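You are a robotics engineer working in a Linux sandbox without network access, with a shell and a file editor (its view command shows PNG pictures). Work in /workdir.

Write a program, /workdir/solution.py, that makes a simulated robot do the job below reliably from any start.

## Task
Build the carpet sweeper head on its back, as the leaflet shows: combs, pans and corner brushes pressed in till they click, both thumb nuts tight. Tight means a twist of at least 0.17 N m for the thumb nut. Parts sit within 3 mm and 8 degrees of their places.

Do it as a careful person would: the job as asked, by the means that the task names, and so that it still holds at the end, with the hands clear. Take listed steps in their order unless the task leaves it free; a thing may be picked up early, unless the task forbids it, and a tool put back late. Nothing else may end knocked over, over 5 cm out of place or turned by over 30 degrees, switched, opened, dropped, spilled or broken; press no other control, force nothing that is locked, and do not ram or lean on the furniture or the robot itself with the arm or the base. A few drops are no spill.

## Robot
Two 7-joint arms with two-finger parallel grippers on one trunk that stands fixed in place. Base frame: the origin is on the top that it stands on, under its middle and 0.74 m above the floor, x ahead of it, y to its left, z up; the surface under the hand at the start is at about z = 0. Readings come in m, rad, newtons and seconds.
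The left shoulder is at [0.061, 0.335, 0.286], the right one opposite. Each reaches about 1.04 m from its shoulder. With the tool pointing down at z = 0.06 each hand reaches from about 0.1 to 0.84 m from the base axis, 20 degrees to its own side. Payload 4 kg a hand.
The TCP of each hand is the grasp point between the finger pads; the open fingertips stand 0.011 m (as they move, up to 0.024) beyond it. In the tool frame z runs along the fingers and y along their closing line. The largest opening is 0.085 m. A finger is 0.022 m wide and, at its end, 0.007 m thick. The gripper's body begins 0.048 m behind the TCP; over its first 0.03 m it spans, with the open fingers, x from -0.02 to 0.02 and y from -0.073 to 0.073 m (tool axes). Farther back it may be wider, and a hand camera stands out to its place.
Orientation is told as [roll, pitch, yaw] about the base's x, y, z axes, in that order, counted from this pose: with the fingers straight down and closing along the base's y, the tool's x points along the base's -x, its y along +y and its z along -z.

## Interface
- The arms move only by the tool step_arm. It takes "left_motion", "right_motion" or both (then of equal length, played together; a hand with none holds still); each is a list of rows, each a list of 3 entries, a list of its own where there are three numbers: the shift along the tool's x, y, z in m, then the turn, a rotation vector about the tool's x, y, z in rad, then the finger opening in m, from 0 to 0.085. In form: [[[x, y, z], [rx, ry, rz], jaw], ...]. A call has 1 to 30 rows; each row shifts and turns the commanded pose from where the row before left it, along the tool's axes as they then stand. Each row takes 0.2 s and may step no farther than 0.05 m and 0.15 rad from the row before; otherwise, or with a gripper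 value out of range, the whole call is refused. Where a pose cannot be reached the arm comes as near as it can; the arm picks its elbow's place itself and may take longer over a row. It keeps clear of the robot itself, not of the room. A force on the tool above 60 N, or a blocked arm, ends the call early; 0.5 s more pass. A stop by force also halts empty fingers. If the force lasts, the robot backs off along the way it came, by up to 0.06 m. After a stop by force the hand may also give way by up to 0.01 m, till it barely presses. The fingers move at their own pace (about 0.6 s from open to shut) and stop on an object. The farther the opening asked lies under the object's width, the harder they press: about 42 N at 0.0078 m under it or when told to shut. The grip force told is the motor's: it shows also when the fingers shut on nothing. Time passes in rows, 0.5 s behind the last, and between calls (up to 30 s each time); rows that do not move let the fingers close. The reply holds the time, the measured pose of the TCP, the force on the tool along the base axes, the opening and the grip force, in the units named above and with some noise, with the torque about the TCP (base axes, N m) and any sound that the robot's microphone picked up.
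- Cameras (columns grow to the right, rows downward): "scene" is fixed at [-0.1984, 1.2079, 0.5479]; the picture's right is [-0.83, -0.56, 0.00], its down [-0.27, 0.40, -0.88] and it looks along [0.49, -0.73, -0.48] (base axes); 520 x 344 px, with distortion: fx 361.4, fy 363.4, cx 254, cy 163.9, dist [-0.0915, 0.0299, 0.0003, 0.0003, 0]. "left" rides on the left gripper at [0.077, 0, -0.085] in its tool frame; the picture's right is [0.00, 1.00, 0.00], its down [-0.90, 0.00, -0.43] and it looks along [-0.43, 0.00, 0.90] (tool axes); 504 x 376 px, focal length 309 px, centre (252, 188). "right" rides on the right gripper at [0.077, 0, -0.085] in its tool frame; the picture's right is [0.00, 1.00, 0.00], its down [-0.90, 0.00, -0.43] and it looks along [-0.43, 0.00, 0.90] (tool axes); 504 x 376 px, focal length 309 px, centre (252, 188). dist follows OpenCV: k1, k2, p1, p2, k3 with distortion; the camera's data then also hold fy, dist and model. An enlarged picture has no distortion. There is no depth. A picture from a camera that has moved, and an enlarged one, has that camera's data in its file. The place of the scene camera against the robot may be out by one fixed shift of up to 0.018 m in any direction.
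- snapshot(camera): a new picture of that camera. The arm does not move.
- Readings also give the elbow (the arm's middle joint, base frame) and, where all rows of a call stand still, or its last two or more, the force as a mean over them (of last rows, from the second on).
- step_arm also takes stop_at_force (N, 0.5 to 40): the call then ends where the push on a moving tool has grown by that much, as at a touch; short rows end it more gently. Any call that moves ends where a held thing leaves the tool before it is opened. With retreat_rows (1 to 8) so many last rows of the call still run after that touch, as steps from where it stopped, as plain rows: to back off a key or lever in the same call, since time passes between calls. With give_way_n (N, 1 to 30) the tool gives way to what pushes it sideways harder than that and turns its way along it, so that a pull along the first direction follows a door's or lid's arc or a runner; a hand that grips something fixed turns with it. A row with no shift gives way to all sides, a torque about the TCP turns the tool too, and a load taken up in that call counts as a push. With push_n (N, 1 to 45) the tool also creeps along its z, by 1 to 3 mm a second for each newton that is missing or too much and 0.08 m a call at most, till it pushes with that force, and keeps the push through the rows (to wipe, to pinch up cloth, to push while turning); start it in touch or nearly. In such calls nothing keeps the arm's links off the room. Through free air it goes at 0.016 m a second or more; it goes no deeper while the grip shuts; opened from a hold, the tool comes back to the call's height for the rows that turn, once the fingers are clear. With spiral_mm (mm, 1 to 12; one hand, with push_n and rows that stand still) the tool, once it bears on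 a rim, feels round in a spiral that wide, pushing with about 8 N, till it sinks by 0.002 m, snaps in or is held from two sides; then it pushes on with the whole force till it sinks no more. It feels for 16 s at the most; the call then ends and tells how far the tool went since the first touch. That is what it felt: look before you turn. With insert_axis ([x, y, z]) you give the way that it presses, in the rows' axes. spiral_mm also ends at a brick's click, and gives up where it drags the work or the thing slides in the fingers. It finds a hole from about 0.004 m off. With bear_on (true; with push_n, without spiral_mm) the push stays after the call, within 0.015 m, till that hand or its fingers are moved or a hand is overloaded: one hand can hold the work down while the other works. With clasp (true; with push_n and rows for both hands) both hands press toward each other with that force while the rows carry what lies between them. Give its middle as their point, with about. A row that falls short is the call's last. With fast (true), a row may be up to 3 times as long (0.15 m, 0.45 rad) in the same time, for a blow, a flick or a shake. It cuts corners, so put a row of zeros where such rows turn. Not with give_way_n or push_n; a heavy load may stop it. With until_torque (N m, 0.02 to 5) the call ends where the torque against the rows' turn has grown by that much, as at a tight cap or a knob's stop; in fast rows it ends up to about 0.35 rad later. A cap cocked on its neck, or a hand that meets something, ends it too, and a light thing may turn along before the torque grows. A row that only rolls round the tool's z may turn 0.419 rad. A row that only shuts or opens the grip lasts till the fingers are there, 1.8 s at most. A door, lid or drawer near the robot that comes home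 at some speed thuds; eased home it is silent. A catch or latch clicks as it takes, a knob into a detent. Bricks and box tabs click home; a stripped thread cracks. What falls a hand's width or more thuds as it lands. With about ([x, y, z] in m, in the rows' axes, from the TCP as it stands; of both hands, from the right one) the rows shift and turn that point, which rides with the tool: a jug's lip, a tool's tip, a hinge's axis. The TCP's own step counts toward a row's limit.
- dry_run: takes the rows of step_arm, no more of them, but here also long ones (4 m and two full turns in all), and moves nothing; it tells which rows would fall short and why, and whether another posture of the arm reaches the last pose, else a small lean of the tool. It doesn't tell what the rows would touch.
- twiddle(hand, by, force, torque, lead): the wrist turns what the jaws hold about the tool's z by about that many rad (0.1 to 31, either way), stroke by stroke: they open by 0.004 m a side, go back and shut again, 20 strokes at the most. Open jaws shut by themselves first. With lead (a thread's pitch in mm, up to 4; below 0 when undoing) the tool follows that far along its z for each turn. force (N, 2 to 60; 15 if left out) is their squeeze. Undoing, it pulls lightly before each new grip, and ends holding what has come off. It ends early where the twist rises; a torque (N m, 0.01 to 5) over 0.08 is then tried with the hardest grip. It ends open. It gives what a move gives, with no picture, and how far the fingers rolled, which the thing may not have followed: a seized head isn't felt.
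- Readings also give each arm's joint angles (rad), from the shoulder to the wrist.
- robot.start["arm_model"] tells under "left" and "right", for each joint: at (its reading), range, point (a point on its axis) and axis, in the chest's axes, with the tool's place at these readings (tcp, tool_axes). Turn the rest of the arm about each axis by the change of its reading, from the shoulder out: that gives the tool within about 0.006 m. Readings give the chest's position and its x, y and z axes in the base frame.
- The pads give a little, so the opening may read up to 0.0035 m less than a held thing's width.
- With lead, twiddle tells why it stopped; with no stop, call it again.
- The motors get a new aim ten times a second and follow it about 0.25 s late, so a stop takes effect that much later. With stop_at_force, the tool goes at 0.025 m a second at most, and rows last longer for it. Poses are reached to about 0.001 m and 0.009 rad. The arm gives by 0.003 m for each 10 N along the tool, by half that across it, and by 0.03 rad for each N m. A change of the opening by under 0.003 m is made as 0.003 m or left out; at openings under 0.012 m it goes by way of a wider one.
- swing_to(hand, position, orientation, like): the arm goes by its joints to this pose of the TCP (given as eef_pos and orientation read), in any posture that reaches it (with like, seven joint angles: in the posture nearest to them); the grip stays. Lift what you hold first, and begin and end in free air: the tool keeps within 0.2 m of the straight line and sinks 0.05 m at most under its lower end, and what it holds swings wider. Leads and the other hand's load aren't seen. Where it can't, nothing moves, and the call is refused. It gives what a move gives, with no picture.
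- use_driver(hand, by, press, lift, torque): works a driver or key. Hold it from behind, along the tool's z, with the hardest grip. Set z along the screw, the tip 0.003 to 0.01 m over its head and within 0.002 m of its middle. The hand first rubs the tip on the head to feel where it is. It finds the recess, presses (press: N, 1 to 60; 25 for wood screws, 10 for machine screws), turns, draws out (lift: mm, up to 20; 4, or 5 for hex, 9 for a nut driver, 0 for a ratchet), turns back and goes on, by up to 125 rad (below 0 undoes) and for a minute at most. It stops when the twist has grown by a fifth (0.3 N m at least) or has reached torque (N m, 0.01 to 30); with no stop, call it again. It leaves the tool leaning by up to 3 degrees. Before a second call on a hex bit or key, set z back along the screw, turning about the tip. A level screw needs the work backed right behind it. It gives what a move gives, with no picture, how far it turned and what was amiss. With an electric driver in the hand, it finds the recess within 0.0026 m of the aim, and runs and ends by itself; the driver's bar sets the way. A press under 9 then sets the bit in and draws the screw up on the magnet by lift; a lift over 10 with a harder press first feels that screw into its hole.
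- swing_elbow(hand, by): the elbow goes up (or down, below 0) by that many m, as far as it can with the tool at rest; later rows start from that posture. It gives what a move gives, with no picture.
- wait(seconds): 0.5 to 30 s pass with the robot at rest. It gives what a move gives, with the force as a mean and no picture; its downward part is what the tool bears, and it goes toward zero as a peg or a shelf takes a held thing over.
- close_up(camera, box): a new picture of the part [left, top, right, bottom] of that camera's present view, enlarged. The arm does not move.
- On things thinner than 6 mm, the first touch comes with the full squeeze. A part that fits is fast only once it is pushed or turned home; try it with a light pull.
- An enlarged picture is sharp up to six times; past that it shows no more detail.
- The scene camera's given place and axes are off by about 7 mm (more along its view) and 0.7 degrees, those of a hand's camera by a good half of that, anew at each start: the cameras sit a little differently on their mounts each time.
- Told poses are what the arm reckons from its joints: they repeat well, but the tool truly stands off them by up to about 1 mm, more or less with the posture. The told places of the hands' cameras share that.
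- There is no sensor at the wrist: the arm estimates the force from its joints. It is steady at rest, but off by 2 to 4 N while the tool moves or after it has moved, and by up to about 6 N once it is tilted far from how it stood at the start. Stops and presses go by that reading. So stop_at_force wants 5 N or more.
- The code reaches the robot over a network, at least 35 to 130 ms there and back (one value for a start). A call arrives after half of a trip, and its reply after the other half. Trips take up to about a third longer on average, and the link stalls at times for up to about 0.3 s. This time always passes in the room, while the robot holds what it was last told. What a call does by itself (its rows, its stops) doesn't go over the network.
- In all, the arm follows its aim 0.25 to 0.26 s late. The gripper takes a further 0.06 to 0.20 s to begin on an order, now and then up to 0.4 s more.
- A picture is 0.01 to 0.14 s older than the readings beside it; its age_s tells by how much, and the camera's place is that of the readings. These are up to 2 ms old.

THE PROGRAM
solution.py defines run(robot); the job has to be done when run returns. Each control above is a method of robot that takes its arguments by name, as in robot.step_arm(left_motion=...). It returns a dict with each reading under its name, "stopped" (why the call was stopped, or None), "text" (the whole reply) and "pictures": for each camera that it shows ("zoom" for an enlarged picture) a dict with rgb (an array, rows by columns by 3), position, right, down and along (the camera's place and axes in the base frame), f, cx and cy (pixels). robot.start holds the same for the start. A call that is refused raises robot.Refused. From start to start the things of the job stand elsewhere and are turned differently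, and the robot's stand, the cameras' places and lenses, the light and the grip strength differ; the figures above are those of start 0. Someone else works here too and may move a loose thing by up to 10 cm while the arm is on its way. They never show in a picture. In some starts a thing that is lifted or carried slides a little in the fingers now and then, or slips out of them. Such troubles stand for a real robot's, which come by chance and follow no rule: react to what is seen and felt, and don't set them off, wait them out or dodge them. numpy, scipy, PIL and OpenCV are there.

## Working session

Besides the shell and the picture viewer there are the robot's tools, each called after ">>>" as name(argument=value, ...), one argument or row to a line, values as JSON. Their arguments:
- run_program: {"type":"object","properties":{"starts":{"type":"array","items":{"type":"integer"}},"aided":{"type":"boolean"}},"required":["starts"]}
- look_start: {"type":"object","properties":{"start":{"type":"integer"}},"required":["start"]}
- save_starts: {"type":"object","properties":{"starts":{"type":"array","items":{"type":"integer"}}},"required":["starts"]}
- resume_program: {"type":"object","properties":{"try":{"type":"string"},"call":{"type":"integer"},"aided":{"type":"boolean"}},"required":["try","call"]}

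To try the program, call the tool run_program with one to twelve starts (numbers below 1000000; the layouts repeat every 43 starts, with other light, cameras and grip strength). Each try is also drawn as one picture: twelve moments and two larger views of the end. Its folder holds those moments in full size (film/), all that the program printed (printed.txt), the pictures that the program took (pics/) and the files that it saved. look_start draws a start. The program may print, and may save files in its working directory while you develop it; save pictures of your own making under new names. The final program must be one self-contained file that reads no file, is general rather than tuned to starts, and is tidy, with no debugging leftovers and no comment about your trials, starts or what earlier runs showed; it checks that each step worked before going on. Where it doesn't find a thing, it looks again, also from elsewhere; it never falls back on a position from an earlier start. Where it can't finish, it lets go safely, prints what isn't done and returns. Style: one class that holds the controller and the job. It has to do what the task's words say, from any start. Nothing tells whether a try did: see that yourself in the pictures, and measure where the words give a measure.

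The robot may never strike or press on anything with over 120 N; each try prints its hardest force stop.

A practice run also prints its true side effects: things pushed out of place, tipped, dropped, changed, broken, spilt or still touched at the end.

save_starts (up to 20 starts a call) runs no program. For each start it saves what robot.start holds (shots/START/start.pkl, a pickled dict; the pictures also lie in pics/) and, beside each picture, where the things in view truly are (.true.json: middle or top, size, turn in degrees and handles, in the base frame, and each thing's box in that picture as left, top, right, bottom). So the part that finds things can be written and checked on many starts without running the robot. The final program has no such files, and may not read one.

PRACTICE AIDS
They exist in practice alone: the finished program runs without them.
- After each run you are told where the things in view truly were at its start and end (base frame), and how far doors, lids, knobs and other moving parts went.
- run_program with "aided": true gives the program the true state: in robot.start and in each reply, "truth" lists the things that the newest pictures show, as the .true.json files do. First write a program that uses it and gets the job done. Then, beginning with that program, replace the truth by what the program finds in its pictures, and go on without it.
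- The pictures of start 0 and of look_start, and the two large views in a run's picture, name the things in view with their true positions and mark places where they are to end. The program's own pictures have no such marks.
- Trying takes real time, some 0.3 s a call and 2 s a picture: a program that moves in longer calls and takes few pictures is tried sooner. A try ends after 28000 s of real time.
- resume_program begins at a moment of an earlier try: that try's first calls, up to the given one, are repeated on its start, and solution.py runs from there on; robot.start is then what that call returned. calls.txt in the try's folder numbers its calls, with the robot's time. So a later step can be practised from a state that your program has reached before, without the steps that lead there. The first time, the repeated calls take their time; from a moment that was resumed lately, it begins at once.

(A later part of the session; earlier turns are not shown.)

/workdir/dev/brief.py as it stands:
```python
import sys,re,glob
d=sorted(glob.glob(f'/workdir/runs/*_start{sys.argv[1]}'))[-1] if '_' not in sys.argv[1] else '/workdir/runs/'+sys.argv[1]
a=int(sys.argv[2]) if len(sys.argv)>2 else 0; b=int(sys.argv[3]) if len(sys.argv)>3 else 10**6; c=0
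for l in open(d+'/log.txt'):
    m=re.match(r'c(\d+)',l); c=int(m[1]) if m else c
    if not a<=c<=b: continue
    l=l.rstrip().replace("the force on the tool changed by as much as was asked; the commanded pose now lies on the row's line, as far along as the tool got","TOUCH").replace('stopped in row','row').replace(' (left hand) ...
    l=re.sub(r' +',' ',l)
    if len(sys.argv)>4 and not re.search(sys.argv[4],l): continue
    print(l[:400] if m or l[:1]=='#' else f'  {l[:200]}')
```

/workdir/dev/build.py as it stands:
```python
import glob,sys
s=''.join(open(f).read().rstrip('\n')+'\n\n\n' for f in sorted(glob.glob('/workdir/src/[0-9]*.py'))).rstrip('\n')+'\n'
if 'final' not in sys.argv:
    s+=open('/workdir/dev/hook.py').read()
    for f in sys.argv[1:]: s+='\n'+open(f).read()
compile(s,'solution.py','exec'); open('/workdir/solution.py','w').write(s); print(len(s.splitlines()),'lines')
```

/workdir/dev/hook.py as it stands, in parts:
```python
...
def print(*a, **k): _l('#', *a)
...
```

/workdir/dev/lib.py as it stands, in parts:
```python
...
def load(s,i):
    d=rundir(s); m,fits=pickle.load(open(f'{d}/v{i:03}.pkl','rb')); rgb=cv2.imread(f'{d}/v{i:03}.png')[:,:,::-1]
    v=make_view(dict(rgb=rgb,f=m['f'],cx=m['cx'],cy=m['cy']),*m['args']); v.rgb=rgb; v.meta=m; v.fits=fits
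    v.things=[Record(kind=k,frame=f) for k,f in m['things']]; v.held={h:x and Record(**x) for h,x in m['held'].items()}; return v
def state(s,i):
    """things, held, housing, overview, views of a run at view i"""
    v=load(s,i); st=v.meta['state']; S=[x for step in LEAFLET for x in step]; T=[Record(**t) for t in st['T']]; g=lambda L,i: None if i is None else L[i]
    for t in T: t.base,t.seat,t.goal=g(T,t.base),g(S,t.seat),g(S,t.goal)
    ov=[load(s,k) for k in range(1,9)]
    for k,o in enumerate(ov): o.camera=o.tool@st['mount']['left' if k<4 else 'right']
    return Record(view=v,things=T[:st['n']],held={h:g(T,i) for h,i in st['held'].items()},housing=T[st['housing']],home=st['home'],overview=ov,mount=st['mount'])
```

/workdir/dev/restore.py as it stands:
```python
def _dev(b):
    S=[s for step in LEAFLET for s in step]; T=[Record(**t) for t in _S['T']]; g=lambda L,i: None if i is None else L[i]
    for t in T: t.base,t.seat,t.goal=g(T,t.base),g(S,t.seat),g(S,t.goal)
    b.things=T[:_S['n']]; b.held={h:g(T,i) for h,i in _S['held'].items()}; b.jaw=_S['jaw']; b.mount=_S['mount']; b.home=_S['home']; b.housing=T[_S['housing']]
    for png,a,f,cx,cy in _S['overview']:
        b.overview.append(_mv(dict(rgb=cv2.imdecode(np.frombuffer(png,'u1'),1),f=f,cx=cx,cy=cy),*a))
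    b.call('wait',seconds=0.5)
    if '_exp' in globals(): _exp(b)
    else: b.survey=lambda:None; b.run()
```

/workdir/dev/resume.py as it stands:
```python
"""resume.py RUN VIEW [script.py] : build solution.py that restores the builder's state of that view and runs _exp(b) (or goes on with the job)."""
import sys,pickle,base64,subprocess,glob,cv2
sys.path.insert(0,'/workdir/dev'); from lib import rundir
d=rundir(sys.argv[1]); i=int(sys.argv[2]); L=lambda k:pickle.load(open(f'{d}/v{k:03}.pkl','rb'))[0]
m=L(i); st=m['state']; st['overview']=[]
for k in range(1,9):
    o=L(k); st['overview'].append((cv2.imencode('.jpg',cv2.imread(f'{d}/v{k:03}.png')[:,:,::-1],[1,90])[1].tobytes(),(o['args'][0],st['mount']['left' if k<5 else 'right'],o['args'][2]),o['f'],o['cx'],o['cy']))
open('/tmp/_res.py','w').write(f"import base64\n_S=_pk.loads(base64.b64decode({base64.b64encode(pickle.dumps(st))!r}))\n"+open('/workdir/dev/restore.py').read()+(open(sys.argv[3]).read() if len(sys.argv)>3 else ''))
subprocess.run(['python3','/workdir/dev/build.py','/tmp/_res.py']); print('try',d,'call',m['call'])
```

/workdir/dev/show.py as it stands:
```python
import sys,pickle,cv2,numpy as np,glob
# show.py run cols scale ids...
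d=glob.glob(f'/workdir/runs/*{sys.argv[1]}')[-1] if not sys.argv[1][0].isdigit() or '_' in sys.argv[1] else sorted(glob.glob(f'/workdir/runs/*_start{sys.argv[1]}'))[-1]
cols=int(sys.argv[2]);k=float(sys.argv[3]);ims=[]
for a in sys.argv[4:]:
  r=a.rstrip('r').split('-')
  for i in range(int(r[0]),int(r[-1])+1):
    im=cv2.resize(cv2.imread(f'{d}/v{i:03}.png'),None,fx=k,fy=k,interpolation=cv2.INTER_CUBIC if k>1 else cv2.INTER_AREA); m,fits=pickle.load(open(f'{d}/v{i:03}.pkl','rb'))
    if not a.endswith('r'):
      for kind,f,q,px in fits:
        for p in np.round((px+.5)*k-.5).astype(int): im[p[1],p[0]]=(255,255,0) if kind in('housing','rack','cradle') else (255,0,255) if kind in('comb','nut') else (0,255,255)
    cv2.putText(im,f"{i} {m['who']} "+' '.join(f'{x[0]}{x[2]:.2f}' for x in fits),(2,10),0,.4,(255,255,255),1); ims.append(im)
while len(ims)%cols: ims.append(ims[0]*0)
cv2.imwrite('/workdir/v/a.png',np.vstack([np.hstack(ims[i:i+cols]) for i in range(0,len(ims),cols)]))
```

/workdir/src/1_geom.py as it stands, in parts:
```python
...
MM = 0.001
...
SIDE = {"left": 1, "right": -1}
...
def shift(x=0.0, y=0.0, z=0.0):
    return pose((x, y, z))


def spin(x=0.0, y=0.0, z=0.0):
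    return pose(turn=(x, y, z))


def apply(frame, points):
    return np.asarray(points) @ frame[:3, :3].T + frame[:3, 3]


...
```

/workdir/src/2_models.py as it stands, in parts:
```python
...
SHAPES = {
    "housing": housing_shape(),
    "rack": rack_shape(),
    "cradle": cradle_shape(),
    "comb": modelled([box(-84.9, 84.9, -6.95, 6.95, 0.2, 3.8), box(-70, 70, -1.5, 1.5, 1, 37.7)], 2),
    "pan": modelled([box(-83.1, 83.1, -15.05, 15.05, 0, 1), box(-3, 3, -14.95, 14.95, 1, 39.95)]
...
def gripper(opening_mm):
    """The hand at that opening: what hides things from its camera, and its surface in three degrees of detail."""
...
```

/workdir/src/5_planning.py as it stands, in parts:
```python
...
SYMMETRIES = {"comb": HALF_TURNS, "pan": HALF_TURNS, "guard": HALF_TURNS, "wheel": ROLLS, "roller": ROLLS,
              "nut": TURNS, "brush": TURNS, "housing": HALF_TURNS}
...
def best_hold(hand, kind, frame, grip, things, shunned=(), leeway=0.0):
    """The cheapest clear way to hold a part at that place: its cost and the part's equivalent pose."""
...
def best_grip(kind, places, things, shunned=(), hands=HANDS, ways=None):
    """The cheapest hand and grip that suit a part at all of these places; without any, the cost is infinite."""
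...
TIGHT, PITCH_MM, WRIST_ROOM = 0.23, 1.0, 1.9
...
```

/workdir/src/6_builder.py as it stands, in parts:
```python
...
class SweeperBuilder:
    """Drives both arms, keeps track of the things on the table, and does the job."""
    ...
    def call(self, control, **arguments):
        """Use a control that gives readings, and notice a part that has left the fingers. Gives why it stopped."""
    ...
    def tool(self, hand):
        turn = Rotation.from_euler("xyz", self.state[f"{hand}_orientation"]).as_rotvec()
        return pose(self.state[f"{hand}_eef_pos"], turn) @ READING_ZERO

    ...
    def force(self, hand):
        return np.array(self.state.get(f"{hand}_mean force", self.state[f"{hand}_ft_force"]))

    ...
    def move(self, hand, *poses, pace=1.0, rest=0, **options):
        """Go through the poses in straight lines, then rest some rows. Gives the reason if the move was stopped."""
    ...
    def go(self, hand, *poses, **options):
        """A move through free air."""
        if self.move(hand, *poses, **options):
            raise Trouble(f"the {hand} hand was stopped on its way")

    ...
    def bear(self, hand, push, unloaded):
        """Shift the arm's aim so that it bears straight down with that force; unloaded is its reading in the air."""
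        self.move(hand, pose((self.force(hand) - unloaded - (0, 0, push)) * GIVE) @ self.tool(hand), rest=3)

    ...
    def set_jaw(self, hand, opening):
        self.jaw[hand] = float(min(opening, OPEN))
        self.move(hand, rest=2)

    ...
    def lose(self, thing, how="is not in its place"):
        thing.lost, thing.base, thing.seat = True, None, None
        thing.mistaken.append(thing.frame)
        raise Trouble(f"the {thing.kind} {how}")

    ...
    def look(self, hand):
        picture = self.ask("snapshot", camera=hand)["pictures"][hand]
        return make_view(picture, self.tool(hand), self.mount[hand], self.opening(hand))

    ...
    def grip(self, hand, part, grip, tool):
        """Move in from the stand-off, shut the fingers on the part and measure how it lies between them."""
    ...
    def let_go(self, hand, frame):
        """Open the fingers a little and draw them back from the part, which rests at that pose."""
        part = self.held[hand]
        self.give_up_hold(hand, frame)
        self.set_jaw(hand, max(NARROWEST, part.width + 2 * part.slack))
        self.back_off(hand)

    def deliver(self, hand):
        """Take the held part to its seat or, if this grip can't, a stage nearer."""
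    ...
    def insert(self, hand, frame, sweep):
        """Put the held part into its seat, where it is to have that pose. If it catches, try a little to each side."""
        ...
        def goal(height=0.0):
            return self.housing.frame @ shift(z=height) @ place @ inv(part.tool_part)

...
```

```bash
cd /workdir; python3 dev/brief.py 0 505 545 | grep -v settle | cut -c1-170; python3 dev/brief.py 0 770 850 | grep -v settle | cut -c1-170 | head -50; python3 dev/show.py 019_start0 3 0.9 92 93 94 141 142 144r
```

```text
c506 t937 r take/grip/set_jaw n2 [103. 221.6 28.4] F [0.7, 1.7, -0.32] o23.1 g42
c507 view 89 take/grip/_lk
   fit nut q1.00 [-0.1 0. 0. ] [ 0. 0.1 -0. ]
c508 t939 r n4 [102.9 220.7 58.2] F [1.2, 0.0, -0.7] o23.1 g42
c510 t943 r set_down/travel n12 [462.1 205. 109.9] F [-0.8, 0.9, -1.5] o23.1 g42
c511 t947 r set_down/feel n15 [461.7 205.8 37.2] F [-0.1, 1.9, 0.8] o23.1 g42
c512 t948 r set_down/touch_down n3 [461.8 205.8 37.3] F [-0.02, 1.91, 0.96] o23.1 g42
c513 t950 r set_down/touch_down/feel n8 [461.6 205.9 28. ] F [-2.0, -0.6, 6.7] o23.1 g42
c514 t952 r set_down/let_go/set_jaw n2 [461.5 205.8 27.8] F [-0.42, 1.65, 0.47] o30.0 g0
c515 t953 r set_down/let_go/back_off n5 [471.5 197. 66.4] F [0.6, 3.3, -0.9] o30.0 g0
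c517 t960 r take/park/travel n30 [ 407.2 -618.1 406.2] F [-0.5, 1.4, -2.2] o85.2 g0
c518 t963 r take/park/travel n9 [ 187.4 -708. 419. ] F [0.3, 0.6, -0.8] o85.2 g0
c520 t968 l take/travel n24 [461.1 208.1 143.1] F [1.1, 0.6, -0.6] o85.2 g0
c521 view 90 take/_lk
   fit nut mask q0.57 [-1.2 0.8 -0.7] [0. 0. 0.]
   fit nut q0.94 [ 1. -0.8 -0.1] [0. 0. 0.]
   fit nut mask q0.57 [-1.2 0.8 -0.7] [0. 0. 0.]
   fit nut q0.94 [ 1. -0.9 -0.1] [ 0. 0. -0.]
c523 t970 l take/stand_off n5 [459.2 208.6 66.2] F [1.05, 1.31, -0.96] o29.6 g0
c524 view 91 take/_lk
   fit nut mask q0.74 [-0.5 0.6 -1.8] [-0. -0. -0.]
   fit nut q0.84 [ 0.3 -0.2 0. ] [-0. 0. -0.]
   fit nut mask q0.75 [-0.5 0.6 -1.8] [-0. -0. -0.]
   fit nut q0.84 [ 0.3 -0.2 0. ] [-0. 0. -0.]
c525 t973 l take/grip/feel n9 [459.5 208.6 26.2] F [0.7, 0.0, -0.6] o29.6 g0
c527 t975 l take/grip/set_jaw n2 [458.8 208.2 26.7] F [0.64, 0.95, -0.21] o23.1 g42
c528 view 92 take/grip/_lk
   fit nut q0.97 [ 0.4 -0. 0.1] [-0. 0.1 -0. ]
c529 t976 l n4 [459.2 208.8 57.4] F [2.3, 0.0, -2.3] o23.1 g41
c531 t984 l insert/take_aim/travel n30 [254.9 556.1 178.2] F [1.4, 1.6, -2.2] o23.1 g42
c532 t987 l insert/take_aim/travel n13 [102.9 569.8 178.2] F [1.3, 0.4, 0.1] o23.1 g42
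c533 view 93 insert/take_aim/_lk
   fit ? q0.89 [ 0.2 -0. -0.2] [-0. -0.6 -0. ]
   fit housing mask q0.01 [-0. 0.9 0. ] [-0. 0. -0.1]
   fit housing q0.01 [ 0.1 -2.6 -0. ] [0. 0. 0.1]
   fit housing mask q0.02 [-0.2 5.4 0. ] [ 0. 0. -1.3]
   fit housing q0.01 [-0. 0.6 0. ] [ 0. 0. -0.]
# Trouble: the housing is not in its place.
c534 t990 l withdraw n1 [103.1 569.9 178.2] F [1.27, 0.42, 0.1] o23.1 g42
c536 t994 l sweep/look_at/travel n17 [226.7 598.1 313.3] F [0.7, 1.5, -1.8] o23.1 g42
c537 view 94 sweep/look_at/_lk
c539 t999 l find_again/sweep/travel n17 [185. 707.1 420.4] F [1.0, -0.1, -2.0] o23.1 g42
c540 view 95 find_again/sweep/_lk
c542 t1006 l find_again/sweep/travel n14 [423.2 491.7 421.6] F [2.3, -1.0, -1.8] o23.1 g42
c543 view 96 find_again/sweep/_lk
# FOUND housing v94-96 table zrow [0. 0. 1.] ([0.0, -0.0, -0.0], 0.03, 0)
c545 t1016 l insert/take_aim/travel n30 [266.8 712.3 392.1] F [1.1, 0.3, -1.4] o23.1 g42
c770 t1578 l take/travel n20 [392.5 436.4 127.8] F [0.4, 2.2, 2.1] o84.8 g0
c771 view 137 take/_lk
   fit ? mask q0.82 [ 3.1 -1.9 -1.1] [-0. 0. -0.8]
   fit brush q0.89 [-0.1 0.8 0. ] [ 0. 0. -0.1]
   fit ? mask q0.81 [ 2.9 -1.9 -1.1] [-0. 0. -4.8]
   fit brush q0.87 [-0.1 0.7 0. ] [0. 0. 0.1]
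c773 t1580 l take/stand_off n5 [406.4 397.3 63.6] F [-0.42, 2.52, -0.7] o34.5 g0
c774 view 138 take/_lk
   fit ? mask q0.87 [-0.1 -0.6 -0.7] [0. 0. 2.1]
   fit brush q0.92 [0. 0.2 0.2] [0. 0. 0.1]
   fit ? mask q0.82 [-0. -0.7 -0.8] [-0. -0. 3.2]
   fit brush q0.93 [0. 0.1 0.2] [0. 0. 0.]
c776 t1584 l take/grip/feel n9 [409.2 377.4 28.7] F [2.4, 1.5, 2.0] o34.5 g0
c777 t1585 l take/grip/set_jaw n2 [409.3 377.5 28.8] F [2.49, 1.5, 2.15] o27.2 g42
c778 view 139 take/grip/_lk
   fit brush q0.57 [ 0. 0. -0.] [-0. -0. -0.]
c779 t1587 l n4 [409.4 377.1 59.4] F [1.2, 2.0, 2.8] o27.2 g42
c781 t1595 l set_down/travel n30 [372.3 909.7 111.9] F [2.1, 2.7, 2.5] o27.2 g42
c782 t1596 l set_down/travel n3 [408. 900.8 105.8] F [1.2, 2.6, 1.2] o27.2 g41
c783 t1600 l set_down/feel n15 [408.9 900.6 38.6] F [1.8, 1.5, 2.4] o27.2 g42 row 15: TOUCH
c784 t1601 l set_down/let_go/set_jaw n2 [407.7 900.9 38.3] F [1.48, 1.28, 2.79] o34.5 g0
c785 t1603 l set_down/let_go/back_off n5 [369.1 909.7 60.9] F [1.8, 1.9, 3.4] o34.5 g0
c787 t1610 l take/travel n29 [423.1 897.2 141.4] F [3.1, 1.5, 0.9] o85.2 g0
c788 view 140 take/_lk
   fit ? mask q0.99 [ 9.2 5.1 -0.6] [-0.1 0. -0.1]
   fit brush q0.79 [ 0.1 -0.6 0. ] [-0. -0. 0.]
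   fit ? mask q0.99 [ 9.2 5.2 -0.5] [-0.1 0. -0.1]
   fit brush q0.79 [ 0.2 -0.7 0. ] [-0. 0. 0.]
c790 t1612 l take/stand_off n5 [431.7 901.5 65.3] F [0.69, 0.56, -0.16] o33.5 g0
c791 view 141 take/_lk
   fit ? mask q0.90 [-0.4 0.2 -0.5] [-0. -0.1 0. ]
   fit brush q0.37 [ 0.3 -0.2 0.1] [-0. -0. -0.]
   fit ? mask q0.90 [-0.4 0.2 -0.6] [-0. -0.1 0. ]
   fit brush q0.37 [ 0.3 -0.2 0.1] [-0. -0. -0.]
c792 t1614 l take/grip/feel n8 [432. 901.8 26.4] F [-0.1, 1.5, 0.6] o33.5 g0
c794 t1617 l take/grip/set_jaw n2 [431.9 901.9 26.6] F [-0.26, 1.99, 1.11] o27.6 g42
c795 view 142 take/grip/_lk
   fit brush q0.00 [ 0. -0. 0.] [0. 0. 0.]
# Trouble: the brush is not seen between the fingers.
c796 t1618 l withdraw/set_jaw n2 [431.9 901.9 26.5] F [-0.21, 2.01, 1.01] o34.1 g0
c797 t1621 l withdraw n4 [431.3 901.9 71.5] F [0.7, -0.6, 1.5] o34.1 g0
c799 t1623 l take/travel n7 [431.8 902.5 140.9] F [1.7, 0.9, 1.6] o85.2 g0
c800 view 143 take/_lk
   fit ? mask q0.98 [-0.4 0.7 -0.4] [-0.1 0. 0. ]
   fit brush q0.62 [ 0.3 -0.7 0. ] [-0. -0. 0.]
   fit ? mask q0.99 [-0.4 0.7 -0.3] [-0.1 0. -0. ]
   fit brush q0.62 [ 0.3 -0.7 0. ] [-0. 0. 0.]
c802 t1625 l take/stand_off n5 [431.2 901.1 65.9] F [1.01, 1.9, -0.34] o33.5 g0
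c803 view 144 take/_lk
   fit ? mask q0.85 [-0.1 0.1 -0.9] [-0. -0.1 -0. ]
```

View /workdir/v/a.png

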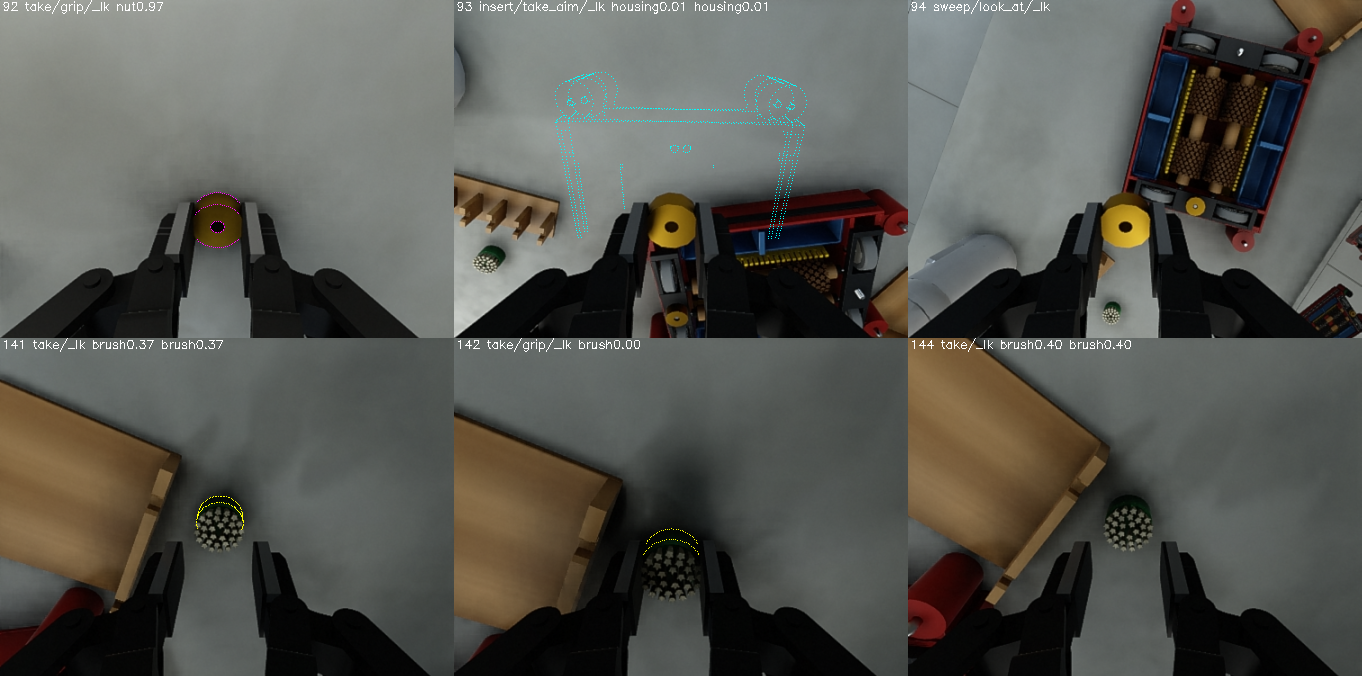

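```bash
cd /workdir; python3 dev/brief.py 0 470 492 | grep -v settle | cut -c1-150 | grep -E "view|tighten|let_go"; cat dev/x_nut.py | head -50; python3 dev/brief.py 13 130 200 | grep -v settle | cut -c1-150 | grep -B14 -A3 -m1 "False"
```

```text
c470 view 84 take/grip/_lk
c475 view 85 insert/take_aim/_lk
c477 view 86 insert/take_aim/_lk
c485 t794 l insert/tighten n0 [304.9 581.2 81. ] F [1.26, -0.46, -1.04] o37.6 g0 fingers rolled: 17.977 | strokes: 6
c486 t866 l insert/tighten n0 [303.8 581.2 77.9] F [3.44, 0.68, 1.2] o37.2 g0 fingers rolled: 16.057 | strokes: 6
c487 t905 l insert/tighten n0 [304.1 581.5 76.8] F [0.94, -0.37, -1.07] o36.4 g0 fingers rolled: 4.014 | strokes: 4 | stopped: the twist at the wrist 
c488 t906 l insert/let_go/set_jaw n2 [304. 581.5 76.8] F [0.85, -0.45, -1.06] o30.4 g0
c489 t908 l insert/let_go/back_off n5 [303.3 580.7 122.3] F [2.1, 0.7, -0.6] o30.4 g0
def _exp(b):
    h='right'; held=b.held[h]
    v=b.look(h); f,q=align(SHAPES['nut'],v.tool@held.tool_part,v,(.002,.0003,.0001,.001,.001,.001),about=v.tool); held.tool_part=inv(v.tool)@f; b.track(h,v,b.housing)
    print('tool_part',held.tool_part[:3,3]*1e3)
    def getseat(): return min([b.housing.frame@s.place for s in LEAFLET[5]],key=lambda s:gap(s,b.tool(h)))
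    seat=getseat(); base=b.tool(h)@held.tool_part; base[:3,3]=seat[:3,3]
    def goal(dz,ang,off=(0,0)): return shift(off[0],off[1],dz)@base@spin(z=-ang)@inv(held.tool_part)
    def st(w):
        d=(b.tool(h)@held.tool_part)[:3,3]-seat[:3,3]
        print(w,'d',np.round(d*1e3,1),'F',np.round(b.force(h)-U,1),'Tz',b.state[h+'_torque'][2],'j7',b.state[h+'_joint angles'][6]); return d
    U=np.zeros(3); j7=lambda:b.state[h+'_joint angles'][6]
    a0=0
    for k in range(3):
        a0-=2.5-j7(); b.go(h,*[goal(.02,a) for a in np.linspace(a0+2.5-j7(),a0,8)],rest=1)
    for off,turns,da,sp in (((0,0),(0,.3,.8,1.6,3,4.6),0,0),((.003,0),(0,.8,1.6,3),1.5,4),((0,-.0012),(0,.8,1.6,3,4.2),.5,0),((-.002,.002),(0,1.5),2.5,4)):
        print('=== off',off); a1=a0+da
        b.go(h,goal(.014,a1,off)); v=b.look(h); b.track(h,v,b.housing); seat[:3,3]=base[:3,3]=getseat()[:3,3]
        b.settle(h,goal(.012,a1,off)); b.move(h,rest=3); U=b.force(h); st('above')
        b.move(h,goal(0,a1,off),pace=.04,stop_at_force=6); b.bear(h,3,U); d=st('touch'); last=0
        if sp:
            b.call('step_arm',right_motion=[[[0,0,0],[0,0,0],0]]*3,push_n=8,spiral_mm=sp); b.bear(h,3,U); d=st('spiral')
        for t in turns:
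            n=int((t-last)/.14)+1
            if t: b.move(h,*[goal(d[2],a1+last+(t-last)*(k+1)/n,d[:2]) for k in range(n)],rest=2,push_n=4); last=t
            b.move(h,rest=3); d=st(f'turned {t}')
            b.bear(h,-3,U); e=st('   pull')
            b.move(h,shift(z=-.004)@b.tool(h),pace=.04,stop_at_force=6); b.bear(h,3,U); d=st('   down')
        n=int(last/.12)+3
        b.move(h,*[goal(d[2]+.001*(k+1)/n,a1+last-(last+.3)*(k+1)/n,d[:2]) for k in range(n)],rest=3); st('back')
        b.move(h,shift(z=.008)@b.tool(h),pace=.03,rest=3); st('lift'); v=b.look(h)
        print([(x['centre'],x['yaw'],x['tilt']) for x in b.robot.truth if x['name'] in('thumb nut','sweeper housing')])
   fit pan q0.86 [ 0.7 -0.1 0.2] [-0. 0.3 0.1]
c173 t294 l n4 [519.5 895.6 74.4] F [-0.5, -1.2, 0.2] o6.1 g55
c175 t298 l insert/take_aim/travel n13 [197.7 565.6 166.1] F [0.0, -0.1, -1.7] o6.1 g55
c176 view 29 insert/take_aim/_lk
   fit ? q0.85 [-0. 0. 0.1] [ 0. 0.5 -0. ]
   fit housing mask q0.99 [-0.7 -0.5 0.7] [-0. 0.1 -0.1]
   fit housing q0.79 [-0. 0.1 -0.3] [ 0. -0. -0.]
   fit housing mask q0.99 [-0.7 -0.5 0.7] [-0. 0.1 -0. ]
   fit housing q0.78 [-0. 0.1 -0.3] [ 0. -0. -0.1]
c177 t300 l insert/take_aim n6 [159.1 566.1 91.7] F [-0.5, -0.9, 1.1] o6.1 g56
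c179 view 30 insert/take_aim/_lk
   fit ? q0.87 [ 0. -0. -0.] [ 0. -0. 0.]
   fit housing q0.79 [-1.8 0.1 0.4] [0.1 0.1 0.1]
c183 t305 l _lw/lower/feel n8 [156.3 565.8 88. ] F [0.2, -1.6, 0.8] o6.1 g55 row 3: TOUCH
# lower pan False [-0.1 0. 38.9]
c185 t307 l insert/take_aim/travel n4 [196.3 566.4 166.2] F [-0.5, -1.9, 0.4] o6.1 g55
c186 view 31 insert/take_aim/_lk
   fit ? q0.85 [-0. 0. -0.1] [ 0.1 0. -0. ]
```

```bash
cd /workdir; cat > /tmp/x.py <<'EOF'
def _exp(b):
    h='left'; nut=b.held[h]
    def st(w):
        print(w,'z',round(b.tool(h)[2,3]*1e3,1),'yaw',round(np.arctan2(*b.tool(h)[[1,0],0]),3),'Fz',round(b.force(h)[2],1),'T',b.state[h+'_torque'],'j7',b.state[h+'_joint angles'][6],b.state['stopped'],b.sounds[-20:])
    def tr():
        b.look(h); print('TRUTH',[(x['name'][-3:],x['centre'],x.get('yaw',x.get('turn'))) for x in b.robot.truth if x['name'] in('thumb nut','sweeper housing')])
    def tighten(b,hand):
        b.jaw[h]=nut.width+2*nut.slack
        for _ in range(5):
            s=b.call('twiddle',hand=h,by=31,force=15,torque=0.06,lead=1.0); st('twiddle')
            if s: break
        tr()
        b.set_jaw(h,0); b.move(h,rest=3); U=b.force(h); st('gripped')
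        b.bear(h,15,U); st('bear')
        for k in range(14):
            b.move(h,b.tool(h)@spin(z=0.06),rest=3,push_n=15); st(f'turn{k}')
            if k%4==3: tr()
            if abs(b.state[h+'_torque'][2])>0.45: break
        tr(); b.bear(h,2,U); b.set_jaw(h,.032); st('open'); raise SystemError
    SweeperBuilder.tighten=tighten
    b.deliver(h)
EOF
python3 dev/resume.py 019_start0 85 /tmp/x.py
```

```text
2054 lines
try /workdir/runs/019_start0 call 475
```

>>> resume_program(
  try="runs/019_start0",
  call=475,
  aided=true,
)

```text
start 0: the program ran to its end; ended at 921 s after 28 calls; force stops 0; side effects: none; picture: runs/020_start0/film.png
truly, at the start (base frame, m): sweeper housing middle [0.207, 0.581, 0.03], turned -177.0 degrees; brush roller middle [0.189, 0.816, 0.028], turned -65.0 degrees; wheel guard middle [0.443, 0.157, 0.004], turned 112.0 degrees; brush roller middle [0.254, 0.846, 0.028], turned -65.0 degrees; wheel guard middle [0.37, 0.324, 0.004], turned 5.0 degrees; sweeper wheel middle [0.218, 0.421, 0.03], turned -105.0 degrees; sweeper wheel middle [0.205, 0.371, 0.03], turned -105.0 degrees; sweeper wheel middle [0.191, 0.321, 0.03], turned -105.0 degrees; sweeper wheel middle [0.176, 0.271, 0.03], turned -105.0 degrees; brush comb middle [0.417, 0.662, 0.005], turned 94.0 degrees; dust pan middle [0.37, 0.86, 0.02], turned -87.0 degrees; thumb nut middle [0.41, 0.011, 0.005], turned -70.0 degrees; brush comb middle [0.467, 0.421, 0.019], turned -111.0 degrees; dust pan middle [0.55, 0.826, 0.02], turned 162.0 degrees; corner brush middle [0.293, 0.246, 0.01], turned -56.0 degrees; corner brush middle [0.28, 0.352, 0.01], turned -96.0 degrees
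truly, at the end (base frame, m): sweeper housing middle [0.202, 0.578, 0.03], turned -177.0 degrees; brush roller middle [0.203, 0.555, 0.04], turned -177.0 degrees; wheel guard middle [0.302, 0.583, 0.048], turned -177.0 degrees; brush roller middle [0.2, 0.6, 0.04], turned -177.0 degrees; wheel guard middle [0.102, 0.573, 0.048], turned -177.0 degrees; sweeper wheel middle [0.305, 0.531, 0.04], turned 3.0 degrees; sweeper wheel middle [0.299, 0.635, 0.04], turned 4.0 degrees; sweeper wheel middle [0.099, 0.624, 0.04], turned 3.0 degrees; sweeper wheel middle [0.104, 0.52, 0.04], turned 3.0 degrees; brush comb middle [0.204, 0.531, 0.023], turned 3.0 degrees; dust pan middle [0.206, 0.502, 0.024], turned 3.0 degrees; thumb nut middle [0.302, 0.583, 0.057], turned -161.0 degrees; brush comb middle [0.199, 0.625, 0.023], turned -177.0 degrees; dust pan middle [0.198, 0.653, 0.024], turned -177.0 degrees; corner brush middle [0.293, 0.246, 0.01], turned -56.0 degrees; corner brush middle [0.28, 0.352, 0.01], turned -96.0 degrees
ine 1708, in deliver
    return self.insert(hand, frame, sweep)
           ~~~~~~~~~~~^^^^^^^^^^^^^^^^^^^^
  File "solution.py", line 1833, in insert
    self.tighten(hand)
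    ~~~~~~~~~~~~^^^^^^
  File "solution.py", line 2052, in tighten
    tr(); b.bear(h,2,U); b.set_jaw(h,.032); st('open'); raise SystemError
                                                        ^^^^^^^^^^^^^^^^^
SystemError

0.14, 0.07, 0.36] j7 2.463 None 
# TRUTH [('ing', [0.202, 0.577, 0.03], -177.0), ('nut', [0.302, 0.583, 0.057], -156.0)]
# turn4 z 77.1 yaw -2.412 Fz 15.4 T [0.04, 0.18, 0.36] j7 2.506 None 
# turn5 z 77.0 yaw -2.466 Fz 15.4 T [-0.09, 0.35, 0.49] j7 2.545 None 
# TRUTH [('ing', [0.202, 0.577, 0.03], -177.0), ('nut', [0.302, 0.583, 0.057], -161.0)]
# open z 76.0 yaw -2.486 Fz 0.8 T [-0.11, 0.08, -0.03] j7 2.566 None 
 real 415
```

```bash
cd /workdir; grep -E "^#|tighten" runs/020_start0/log.txt | cut -c1-260
```

```text
#    lower nut True [0.1 0.5 5.4]
c12 t801 l _exp/insert/tighten n0 [301.9 582.   81. ] F [0.46, 0.22, -2.61] o37.6 g0 fingers rolled: 17.977 | strokes: 6
# twiddle z 81.0 yaw -2.758 Fz -2.6 T [-0.11, -0.06, -0.05] j7 2.728 None 
c13 t864 l _exp/insert/tighten n0 [302.4 582.7  78.4] F [1.43, -0.46, -0.05] o37.6 g0 fingers rolled: 12.915 | strokes: 5
# twiddle z 78.4 yaw -3.119 Fz -0.0 T [0.09, 0.07, -0.07] j7 3.061 None 
c14 t906 l _exp/insert/tighten n0 [301.4 582.4  77.9] F [-0.25, -0.13, -0.2] o37.2 g0 fingers rolled: 5.62 | strokes: 4 | stopped: the twist at the wrist rose to the torque asked for
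# twiddle z 77.9 yaw -2.124 Fz -0.2 T [0.15, -0.25, -0.01] j7 2.29 the twist at the wrist rose to the torque asked for 
c15 view 3 insert/tighten/tr
# TRUTH [('ing', [0.202, 0.577, 0.03], -177.0), ('nut', [0.302, 0.583, 0.057], -145.0)]
c16 t907 l insert/tighten/set_jaw n2 [301.5 582.5  77.9] F [-0.13, -0.04, -0.12] o23.1 g42 
c17 t908 l _exp/insert/tighten n3 [301.5 582.5  77.9] F [-0.05, 0.02, 0.09] o23.1 g42 
# gripped z 77.9 yaw -2.124 Fz 0.1 T [0.21, -0.22, 0.05] j7 2.29 None 
c18 t910 l insert/tighten/bear n4 [301.5 582.4  77.9] F [-2.62, -2.24, 15.3] o23.1 g42 
# bear z 77.9 yaw -2.124 Fz 15.3 T [0.05, -0.27, 0.0] j7 2.288 None 
c19 t911 l _exp/insert/tighten n4 [301.5 582.4  77.7] F [-2.26, -2.61, 15.03] o23.1 g41 
# turn0 z 77.7 yaw -2.177 Fz 15.0 T [0.26, -0.1, 0.17] j7 2.321 None 
c20 t912 l _exp/insert/tighten n4 [301.4 582.5  77.6] F [-0.44, -3.15, 15.02] o23.1 g42 
# turn1 z 77.6 yaw -2.238 Fz 15.0 T [0.17, 0.18, -0.01] j7 2.37 None 
c21 t914 l _exp/insert/tighten n4 [301.4 582.7  77.4] F [-1.74, -1.22, 14.81] o23.1 g42 
# turn2 z 77.4 yaw -2.295 Fz 14.8 T [0.02, 0.02, 0.11] j7 2.421 None 
c22 t915 l _exp/insert/tighten n4 [301.4 582.7  77.4] F [-1.96, -1.71, 14.48] o23.1 g41 
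# turn3 z 77.4 yaw -2.355 Fz 14.5 T [0.14, 0.07, 0.36] j7 2.463 None 
c23 view 4 insert/tighten/tr
# TRUTH [('ing', [0.202, 0.577, 0.03], -177.0), ('nut', [0.302, 0.583, 0.057], -156.0)]
c24 t916 l _exp/insert/tighten n4 [301.3 582.8  77.1] F [-1.07, -2.46, 15.41] o23.1 g41 
# turn4 z 77.1 yaw -2.412 Fz 15.4 T [0.04, 0.18, 0.36] j7 2.506 None 
c25 t918 l _exp/insert/tighten n4 [301.4 582.8  77. ] F [0.69, -0.76, 15.41] o23.7 g42 
# turn5 z 77.0 yaw -2.466 Fz 15.4 T [-0.09, 0.35, 0.49] j7 2.545 None 
c26 view 5 insert/tighten/tr
# TRUTH [('ing', [0.202, 0.577, 0.03], -177.0), ('nut', [0.302, 0.583, 0.057], -161.0)]
c27 t919 l insert/tighten/bear n4 [301.3 582.6  77. ] F [2.46, 1.03, 3.81] o23.7 g42 
c28 t920 l insert/tighten/set_jaw n2 [301.2 582.5  76. ] F [1.91, 1.31, 0.78] o32.4 g0 
# open z 76.0 yaw -2.486 Fz 0.8 T [-0.11, 0.08, -0.03] j7 2.566 None 
    self.tighten(hand)
  File "solution.py", line 2052, in tighten
```

>>> save_starts(
  starts=[0,1,2,3],
)

```text
shots/0: start.pkl, pics/000_scene.true.json, pics/000_right.true.json, pics/000_left.true.json
shots/1: start.pkl, pics/000_scene.true.json, pics/000_right.true.json, pics/000_left.true.json
shots/2: start.pkl, pics/000_scene.true.json, pics/000_right.true.json, pics/000_left.true.json
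shots/3: start.pkl, pics/000_scene.true.json, pics/000_right.true.json, pics/000_left.true.json
```

```bash
cd /workdir; python3 - <<'EOF'
import pickle,numpy as np
np.set_printoptions(precision=2,suppress=True,linewidth=200)
for s in (0,1):
    d=pickle.load(open(f'shots/{s}/start.pkl','rb'))
    for h in ('left','right'):
        m=d['arm_model'][h]; print(s,h,d[h+'_eef_pos'],d[h+'_orientation'],d[h+'_joint angles'])
        js=m['joints'] if 'joints' in m else m
        if s==0:
            for j in js: print('   ',j)
EOF
grep -h "start_thread" runs/019_start*/log.txt | awk '{print $3,$5}' | tr '\n' ' '
```

```text
0 left [0.4737, 0.5122, 0.3016] [0.0, -0.002, 0.002] [0.122, 0.419, 0.819, 1.461, -0.305, 1.393, -2.435]
    at
    range
    point
    axis
    slides
    tcp
    tool_axes
0 right [0.3696, 0.0703, 0.3578] [0.0, 0.0, 0.002] [0.92, 0.473, 0.017, 1.077, -0.009, 1.593, 2.238]
    at
    range
    point
    axis
    slides
    tcp
    tool_axes
1 left [0.4379, 0.1404, 0.254] [-0.002, -0.002, 0.0] [-0.028, 0.407, -0.698, 1.628, 0.276, 1.204, 2.412]
1 right [0.429, -0.1654, 0.2625] [0.002, 0.0, -0.002] [-0.143, 0.368, -0.766, 1.669, 0.267, 1.215, 2.456]
l n4 l n4 l n4 r n22 l n4 r n22 l n5 l n4 l n4 r n22 r n24 l n4 
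```

```bash
cd /workdir; python3 - <<'EOF'
import pickle,numpy as np
np.set_printoptions(precision=2,suppress=True,linewidth=200)
d=pickle.load(open(f'shots/1/start.pkl','rb'))
for h in ('left','right'):
    m=d['arm_model'][h]; print(h)
    for k in m: print('  ',k,np.array(m[k]).round(2).tolist())
EOF
```

```text
left
   at [-0.03, 0.41, -0.7, 1.63, 0.28, 1.2, 2.41]
   range [[-3.05, 3.05], [-2.2, 2.2], [-3.05, 3.05], [0.03, 2.53], [-3.05, 3.05], [-2.04, 2.04], [-3.05, 3.05]]
   point [[0.06, 0.33, -0.13], [0.06, 0.34, 0.0], [0.14, 0.34, 0.19], [0.22, 0.34, 0.39], [0.36, 0.21, 0.32], [0.44, 0.14, 0.28], [0.44, 0.14, 0.11]]
   axis [[0.0, 0.0, -1.0], [-0.03, 1.0, 0.0], [0.4, 0.01, 0.92], [0.57, 0.78, -0.25], [0.7, -0.62, -0.36], [0.67, 0.75, 0.0], [0.0, -0.0, -1.0]]Traceback (most recent call last):
  File "<stdin>", line 6, in <module>
numpy._core._exceptions._UFuncOutputCastingError: Cannot cast ufunc 'multiply' output from dtype('float64') to dtype('bool') with casting rule 'same_kind'
```

```bash
cd /workdir; python3 - <<'EOF'
import pickle,numpy as np
d=pickle.load(open(f'shots/1/start.pkl','rb'))
for h in ('left','right'):
    m=d['arm_model'][h]; print(h)
    for k in ('at','axis','point','tool_axes','tcp'): print('  ',k,np.array(m[k]).round(2).tolist())
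EOF
```

```text
left
   at [-0.03, 0.41, -0.7, 1.63, 0.28, 1.2, 2.41]
   axis [[0.0, 0.0, -1.0], [-0.03, 1.0, 0.0], [0.4, 0.01, 0.92], [0.57, 0.78, -0.25], [0.7, -0.62, -0.36], [0.67, 0.75, 0.0], [0.0, -0.0, -1.0]]
   point [[0.06, 0.33, -0.13], [0.06, 0.34, 0.0], [0.14, 0.34, 0.19], [0.22, 0.34, 0.39], [0.36, 0.21, 0.32], [0.44, 0.14, 0.28], [0.44, 0.14, 0.11]]
   tool_axes [[-1.0, -0.0, -0.0], [-0.0, 1.0, -0.0], [0.0, -0.0, -1.0]]
   tcp [0.44, 0.14, -0.03]
right
   at [-0.14, 0.37, -0.77, 1.67, 0.27, 1.21, 2.46]
   axis [[0.0, 0.0, 1.0], [0.14, 0.99, 0.0], [-0.36, 0.05, -0.93], [-0.54, 0.81, 0.25], [-0.73, -0.59, 0.35], [-0.63, 0.77, 0.0], [0.0, -0.0, 1.0]]
   point [[0.06, -0.33, -0.13], [0.06, -0.34, 0.0], [0.13, -0.35, 0.2], [0.2, -0.36, 0.39], [0.35, -0.23, 0.32], [0.43, -0.17, 0.29], [0.43, -0.17, 0.12]]
   tool_axes [[-1.0, 0.0, 0.0], [0.0, 1.0, 0.0], [-0.0, 0.0, -1.0]]
   tcp [0.43, -0.17, -0.02]
```

```bash
cd /workdir; python3 - <<'EOF'
import sys; sys.path.insert(0,'dev'); from ed import sub
sub(5,
'TIGHT, PITCH_MM, WRIST_ROOM = 0.23, 1.0, 1.9','SNUG, TIGHT, PITCH_MM, WRIST_ROOM = 0.06, 0.25, 1.0, 1.9',
# relay: allow for fingertips that stand out under the part
'''    random = np.random.default_rng(len(things))
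    kit = np.array([thing.frame[:2, 3] for thing in things if thing.kind in SHAPES])''',
'''    random = np.random.default_rng(len(things))
    tips = apply(rest @ SYMMETRIES[kind][0] @ grip.tool, gripper(round(grip.width / MM)).fingers)[:, 2].min()
    drop = shift(z=np.clip(0.001 - tips, 0, 0.006))
    kit = np.array([thing.frame[:2, 3] for thing in things if thing.kind in SHAPES])''',
'''        cost, frame = best_hold(hand, kind, frames[k, 0], grip, things)
        if cost + costs[k] < np.inf and best_grip(kind, [frame, *onward], things, (), takers, ways).cost < np.inf:
            return frame''',
'''        cost, frame = best_hold(hand, kind, drop @ frames[k, 0], grip, things)
        if cost + costs[k] < np.inf and best_grip(kind, [frames[k, 0], *onward], things, (), takers, ways).cost < np.inf:
            return frame''',
'apply(rest @ SYMMETRIES[kind][0] @ grip.tool,','apply(rest @ grip.tool,')
sub(6,
'like=[-SIDE[hand] * bearing, 0.1, 0, 1.6, 0, 1.0, 0])','like=[-bearing, 0.1, 0, 1.6, 0, 1.0, 0])',
('    def start_thread','    def confirm'),
'''    def wrist_room(self, hand):
        """How far the wrist can still turn clockwise with a stroke to spare."""
        return WRIST_ROOM - SIDE[hand] * self.state[f"{hand}_joint angles"][6]

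    def start_thread(self, hand, sweep, highest):
        """Turn the nut under a light push without letting go. If it stays too high, turn it back and say so."""
        start = self.tool(hand)
        angles = np.arange(0, max(min(sweep, self.wrist_room(hand)), 0.3), 0.14)
        arc = [start @ self.held[hand].tool_part @ spin(z=-angle) @ inv(self.held[hand].tool_part) for angle in angles]
        self.move(hand, *arc[1:], rest=2, push_n=4)
        if self.tool(hand)[2, 3] < highest:
            return True
        self.move(hand, *arc[::-1], rest=1)
        return False

    def tighten(self, hand):
        """Run the nut down. Then twist it tight under a push, which keeps the housing from turning along."""
        nut = self.held[hand]
        self.jaw[hand] = nut.width + 2 * nut.slack
        for _ in range(8):
            if not self.call("twiddle", hand=hand, by=31, force=15, torque=SNUG, lead=PITCH_MM):
                continue
            self.move(hand, self.tool(hand) @ spin(z=min(0, self.wrist_room(hand))), rest=1)
            self.set_jaw(hand, 0)
            unloaded = self.force(hand)
            self.bear(hand, 15, unloaded)
            stopped = self.move(hand, self.tool(hand) @ spin(z=0.6), pace=0.14, push_n=15, until_torque=TIGHT)
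            self.bear(hand, 1, unloaded)
            if stopped and "torque" in stopped:
                return
            self.set_jaw(hand, nut.width + 2 * nut.slack)
        self.let_go(hand, self.housing.frame @ nut.goal.place)
        self.lose(nut, "did not come tight")

''')
EOF
cat > /tmp/x.py <<'EOF'
def _exp(b):
    h='left'; nut=b.held[h]
    def st(w):
        T=[]
        for _ in range(10): b.call('wait',seconds=0.5); T.append(b.state[h+'_torque'][2])
        print(w,'z',round(b.tool(h)[2,3]*1e3,1),'yaw',round(np.arctan2(*b.tool(h)[[1,0],0]),3),'Fz',round(b.force(h)[2],1),'T',np.mean(T).round(3),np.std(T).round(3),'j7',b.state[h+'_joint angles'][6],b.sounds[-20:])
        b.look(h); print('TRUTH',[(x['name'][-3:],x['centre'],x.get('yaw',x.get('turn'))) for x in b.robot.truth if x['name'] in('thumb nut','sweeper housing')])
    _bear=SweeperBuilder.bear
    def bear(b,hand,push,U):
        if push==1: st('stopped')
        _bear(b,hand,push,U)
        if push in(1,15): st(f'bear{push}')
    SweeperBuilder.bear=bear
    b.deliver(h)
EOF
python3 dev/resume.py 019_start0 85 /tmp/x.py
```

```text
2059 lines
try /workdir/runs/019_start0 call 475
```

>>> resume_program(
  try="runs/019_start0",
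  call=475,
  aided=true,
)

```text
start 0: the program ran to its end; ended at 956 s after 54 calls; force stops 0; side effects: none; picture: runs/022_start0/film.png
truly, at the start (base frame, m): sweeper housing middle [0.207, 0.581, 0.03], turned -177.0 degrees; brush roller middle [0.189, 0.816, 0.028], turned -65.0 degrees; wheel guard middle [0.443, 0.157, 0.004], turned 112.0 degrees; brush roller middle [0.254, 0.846, 0.028], turned -65.0 degrees; wheel guard middle [0.37, 0.324, 0.004], turned 5.0 degrees; sweeper wheel middle [0.218, 0.421, 0.03], turned -105.0 degrees; sweeper wheel middle [0.205, 0.371, 0.03], turned -105.0 degrees; sweeper wheel middle [0.191, 0.321, 0.03], turned -105.0 degrees; sweeper wheel middle [0.176, 0.271, 0.03], turned -105.0 degrees; brush comb middle [0.417, 0.662, 0.005], turned 94.0 degrees; dust pan middle [0.37, 0.86, 0.02], turned -87.0 degrees; thumb nut middle [0.41, 0.011, 0.005], turned -70.0 degrees; brush comb middle [0.467, 0.421, 0.019], turned -111.0 degrees; dust pan middle [0.55, 0.826, 0.02], turned 162.0 degrees; corner brush middle [0.293, 0.246, 0.01], turned -56.0 degrees; corner brush middle [0.28, 0.352, 0.01], turned -96.0 degrees
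truly, at the end (base frame, m): sweeper housing middle [0.202, 0.576, 0.03], turned -177.0 degrees; brush roller middle [0.204, 0.554, 0.04], turned -177.0 degrees; wheel guard middle [0.303, 0.582, 0.048], turned -177.0 degrees; brush roller middle [0.201, 0.599, 0.04], turned -177.0 degrees; wheel guard middle [0.103, 0.571, 0.048], turned -177.0 degrees; sweeper wheel middle [0.306, 0.53, 0.04], turned 3.0 degrees; sweeper wheel middle [0.299, 0.634, 0.04], turned 3.0 degrees; sweeper wheel middle [0.1, 0.623, 0.04], turned 3.0 degrees; sweeper wheel middle [0.105, 0.519, 0.04], turned 3.0 degrees; brush comb middle [0.205, 0.53, 0.023], turned 3.0 degrees; dust pan middle [0.207, 0.501, 0.024], turned 3.0 degrees; thumb nut middle [0.302, 0.582, 0.057], turned -153.0 degrees; brush comb middle [0.2, 0.623, 0.023], turned -177.0 degrees; dust pan middle [0.198, 0.652, 0.024], turned -177.0 degrees; corner brush middle [0.293, 0.246, 0.01], turned -56.0 degrees; corner brush middle [0.28, 0.352, 0.01], turned -96.0 degrees
w -1.676 Fz 16.1 T 0.023 0.024 j7 1.95 
# TRUTH [('ing', [0.202, 0.576, 0.03], -177.0), ('nut', [0.302, 0.582, 0.057], -144.0)]
# stopped z 76.1 yaw -2.262 Fz 0.8 T 0.057 0.086 j7 2.382 
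# TRUTH [('ing', [0.202, 0.576, 0.03], -177.0), ('nut', [0.302, 0.582, 0.057], -153.0)]
# bear1 z 76.1 yaw -2.262 Fz 3.7 T 0.122 0.069 j7 2.382 
# TRUTH [('ing', [0.202, 0.576, 0.03], -177.0), ('nut', [0.302, 0.582, 0.057], -153.0)]
 real 537
```

```bash
cd /workdir; grep -E "^#|tighten|start_thread" runs/022_start0/log.txt | grep -v "bear/st" | cut -c1-330
```

```text
c11 t734 l _lw/lower/start_thread n24 [302.9 582.1  83.8] F [1.3, 0.86, 2.51] o24.8 g42 
#    lower nut True [-1.6  0.8  5.1]
c12 t796 l _exp/insert/tighten n0 [302.9 582.4  81. ] F [1.47, -0.31, -0.29] o36.8 g0 fingers rolled: 15.708 | strokes: 6
c13 t863 l _exp/insert/tighten n0 [301.7 581.8  79.2] F [2.65, -0.01, 0.53] o36.0 g0 fingers rolled: 12.392 | strokes: 5
c14 t907 l _exp/insert/tighten n0 [302.3 581.4  78.1] F [2.33, 0.03, -1.79] o35.6 g0 fingers rolled: 5.76 | strokes: 4 | stopped: the twist at the wrist rose to the torque asked for
c15 t908 l _exp/insert/tighten n3 [302.5 581.5  77.7] F [-1.8, 1.6, 0.8] o30.4 g0 
c16 t909 l insert/tighten/set_jaw n2 [302.4 581.6  77.8] F [-1.87, 1.62, 1.0] o24.8 g41 
c17 t910 l tighten/bear/bear n4 [302.4 581.6  77.8] F [-4.28, -0.63, 15.72] o24.8 g42 
# bear15 z 77.8 yaw -1.676 Fz 16.1 T 0.023 0.024 j7 1.95 
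# TRUTH [('ing', [0.202, 0.576, 0.03], -177.0), ('nut', [0.302, 0.582, 0.057], -144.0)]
c29 t931 l _exp/insert/tighten n30 [303.4 583.4  76.1] F [1.6, 1.0, 1.2] o23.1 g42 stopped in row 30 (left hand): the torque grew by the amount asked; the commanded pose is now the measured one
# stopped z 76.1 yaw -2.262 Fz 0.8 T 0.057 0.086 j7 2.382 
# TRUTH [('ing', [0.202, 0.576, 0.03], -177.0), ('nut', [0.302, 0.582, 0.057], -153.0)]
c41 t943 l tighten/bear/bear n4 [303.4 583.4  76.1] F [1.28, 0.83, 3.14] o23.1 g42 
# bear1 z 76.1 yaw -2.262 Fz 3.7 T 0.122 0.069 j7 2.382 
# TRUTH [('ing', [0.202, 0.576, 0.03], -177.0), ('nut', [0.302, 0.582, 0.057], -153.0)]
```

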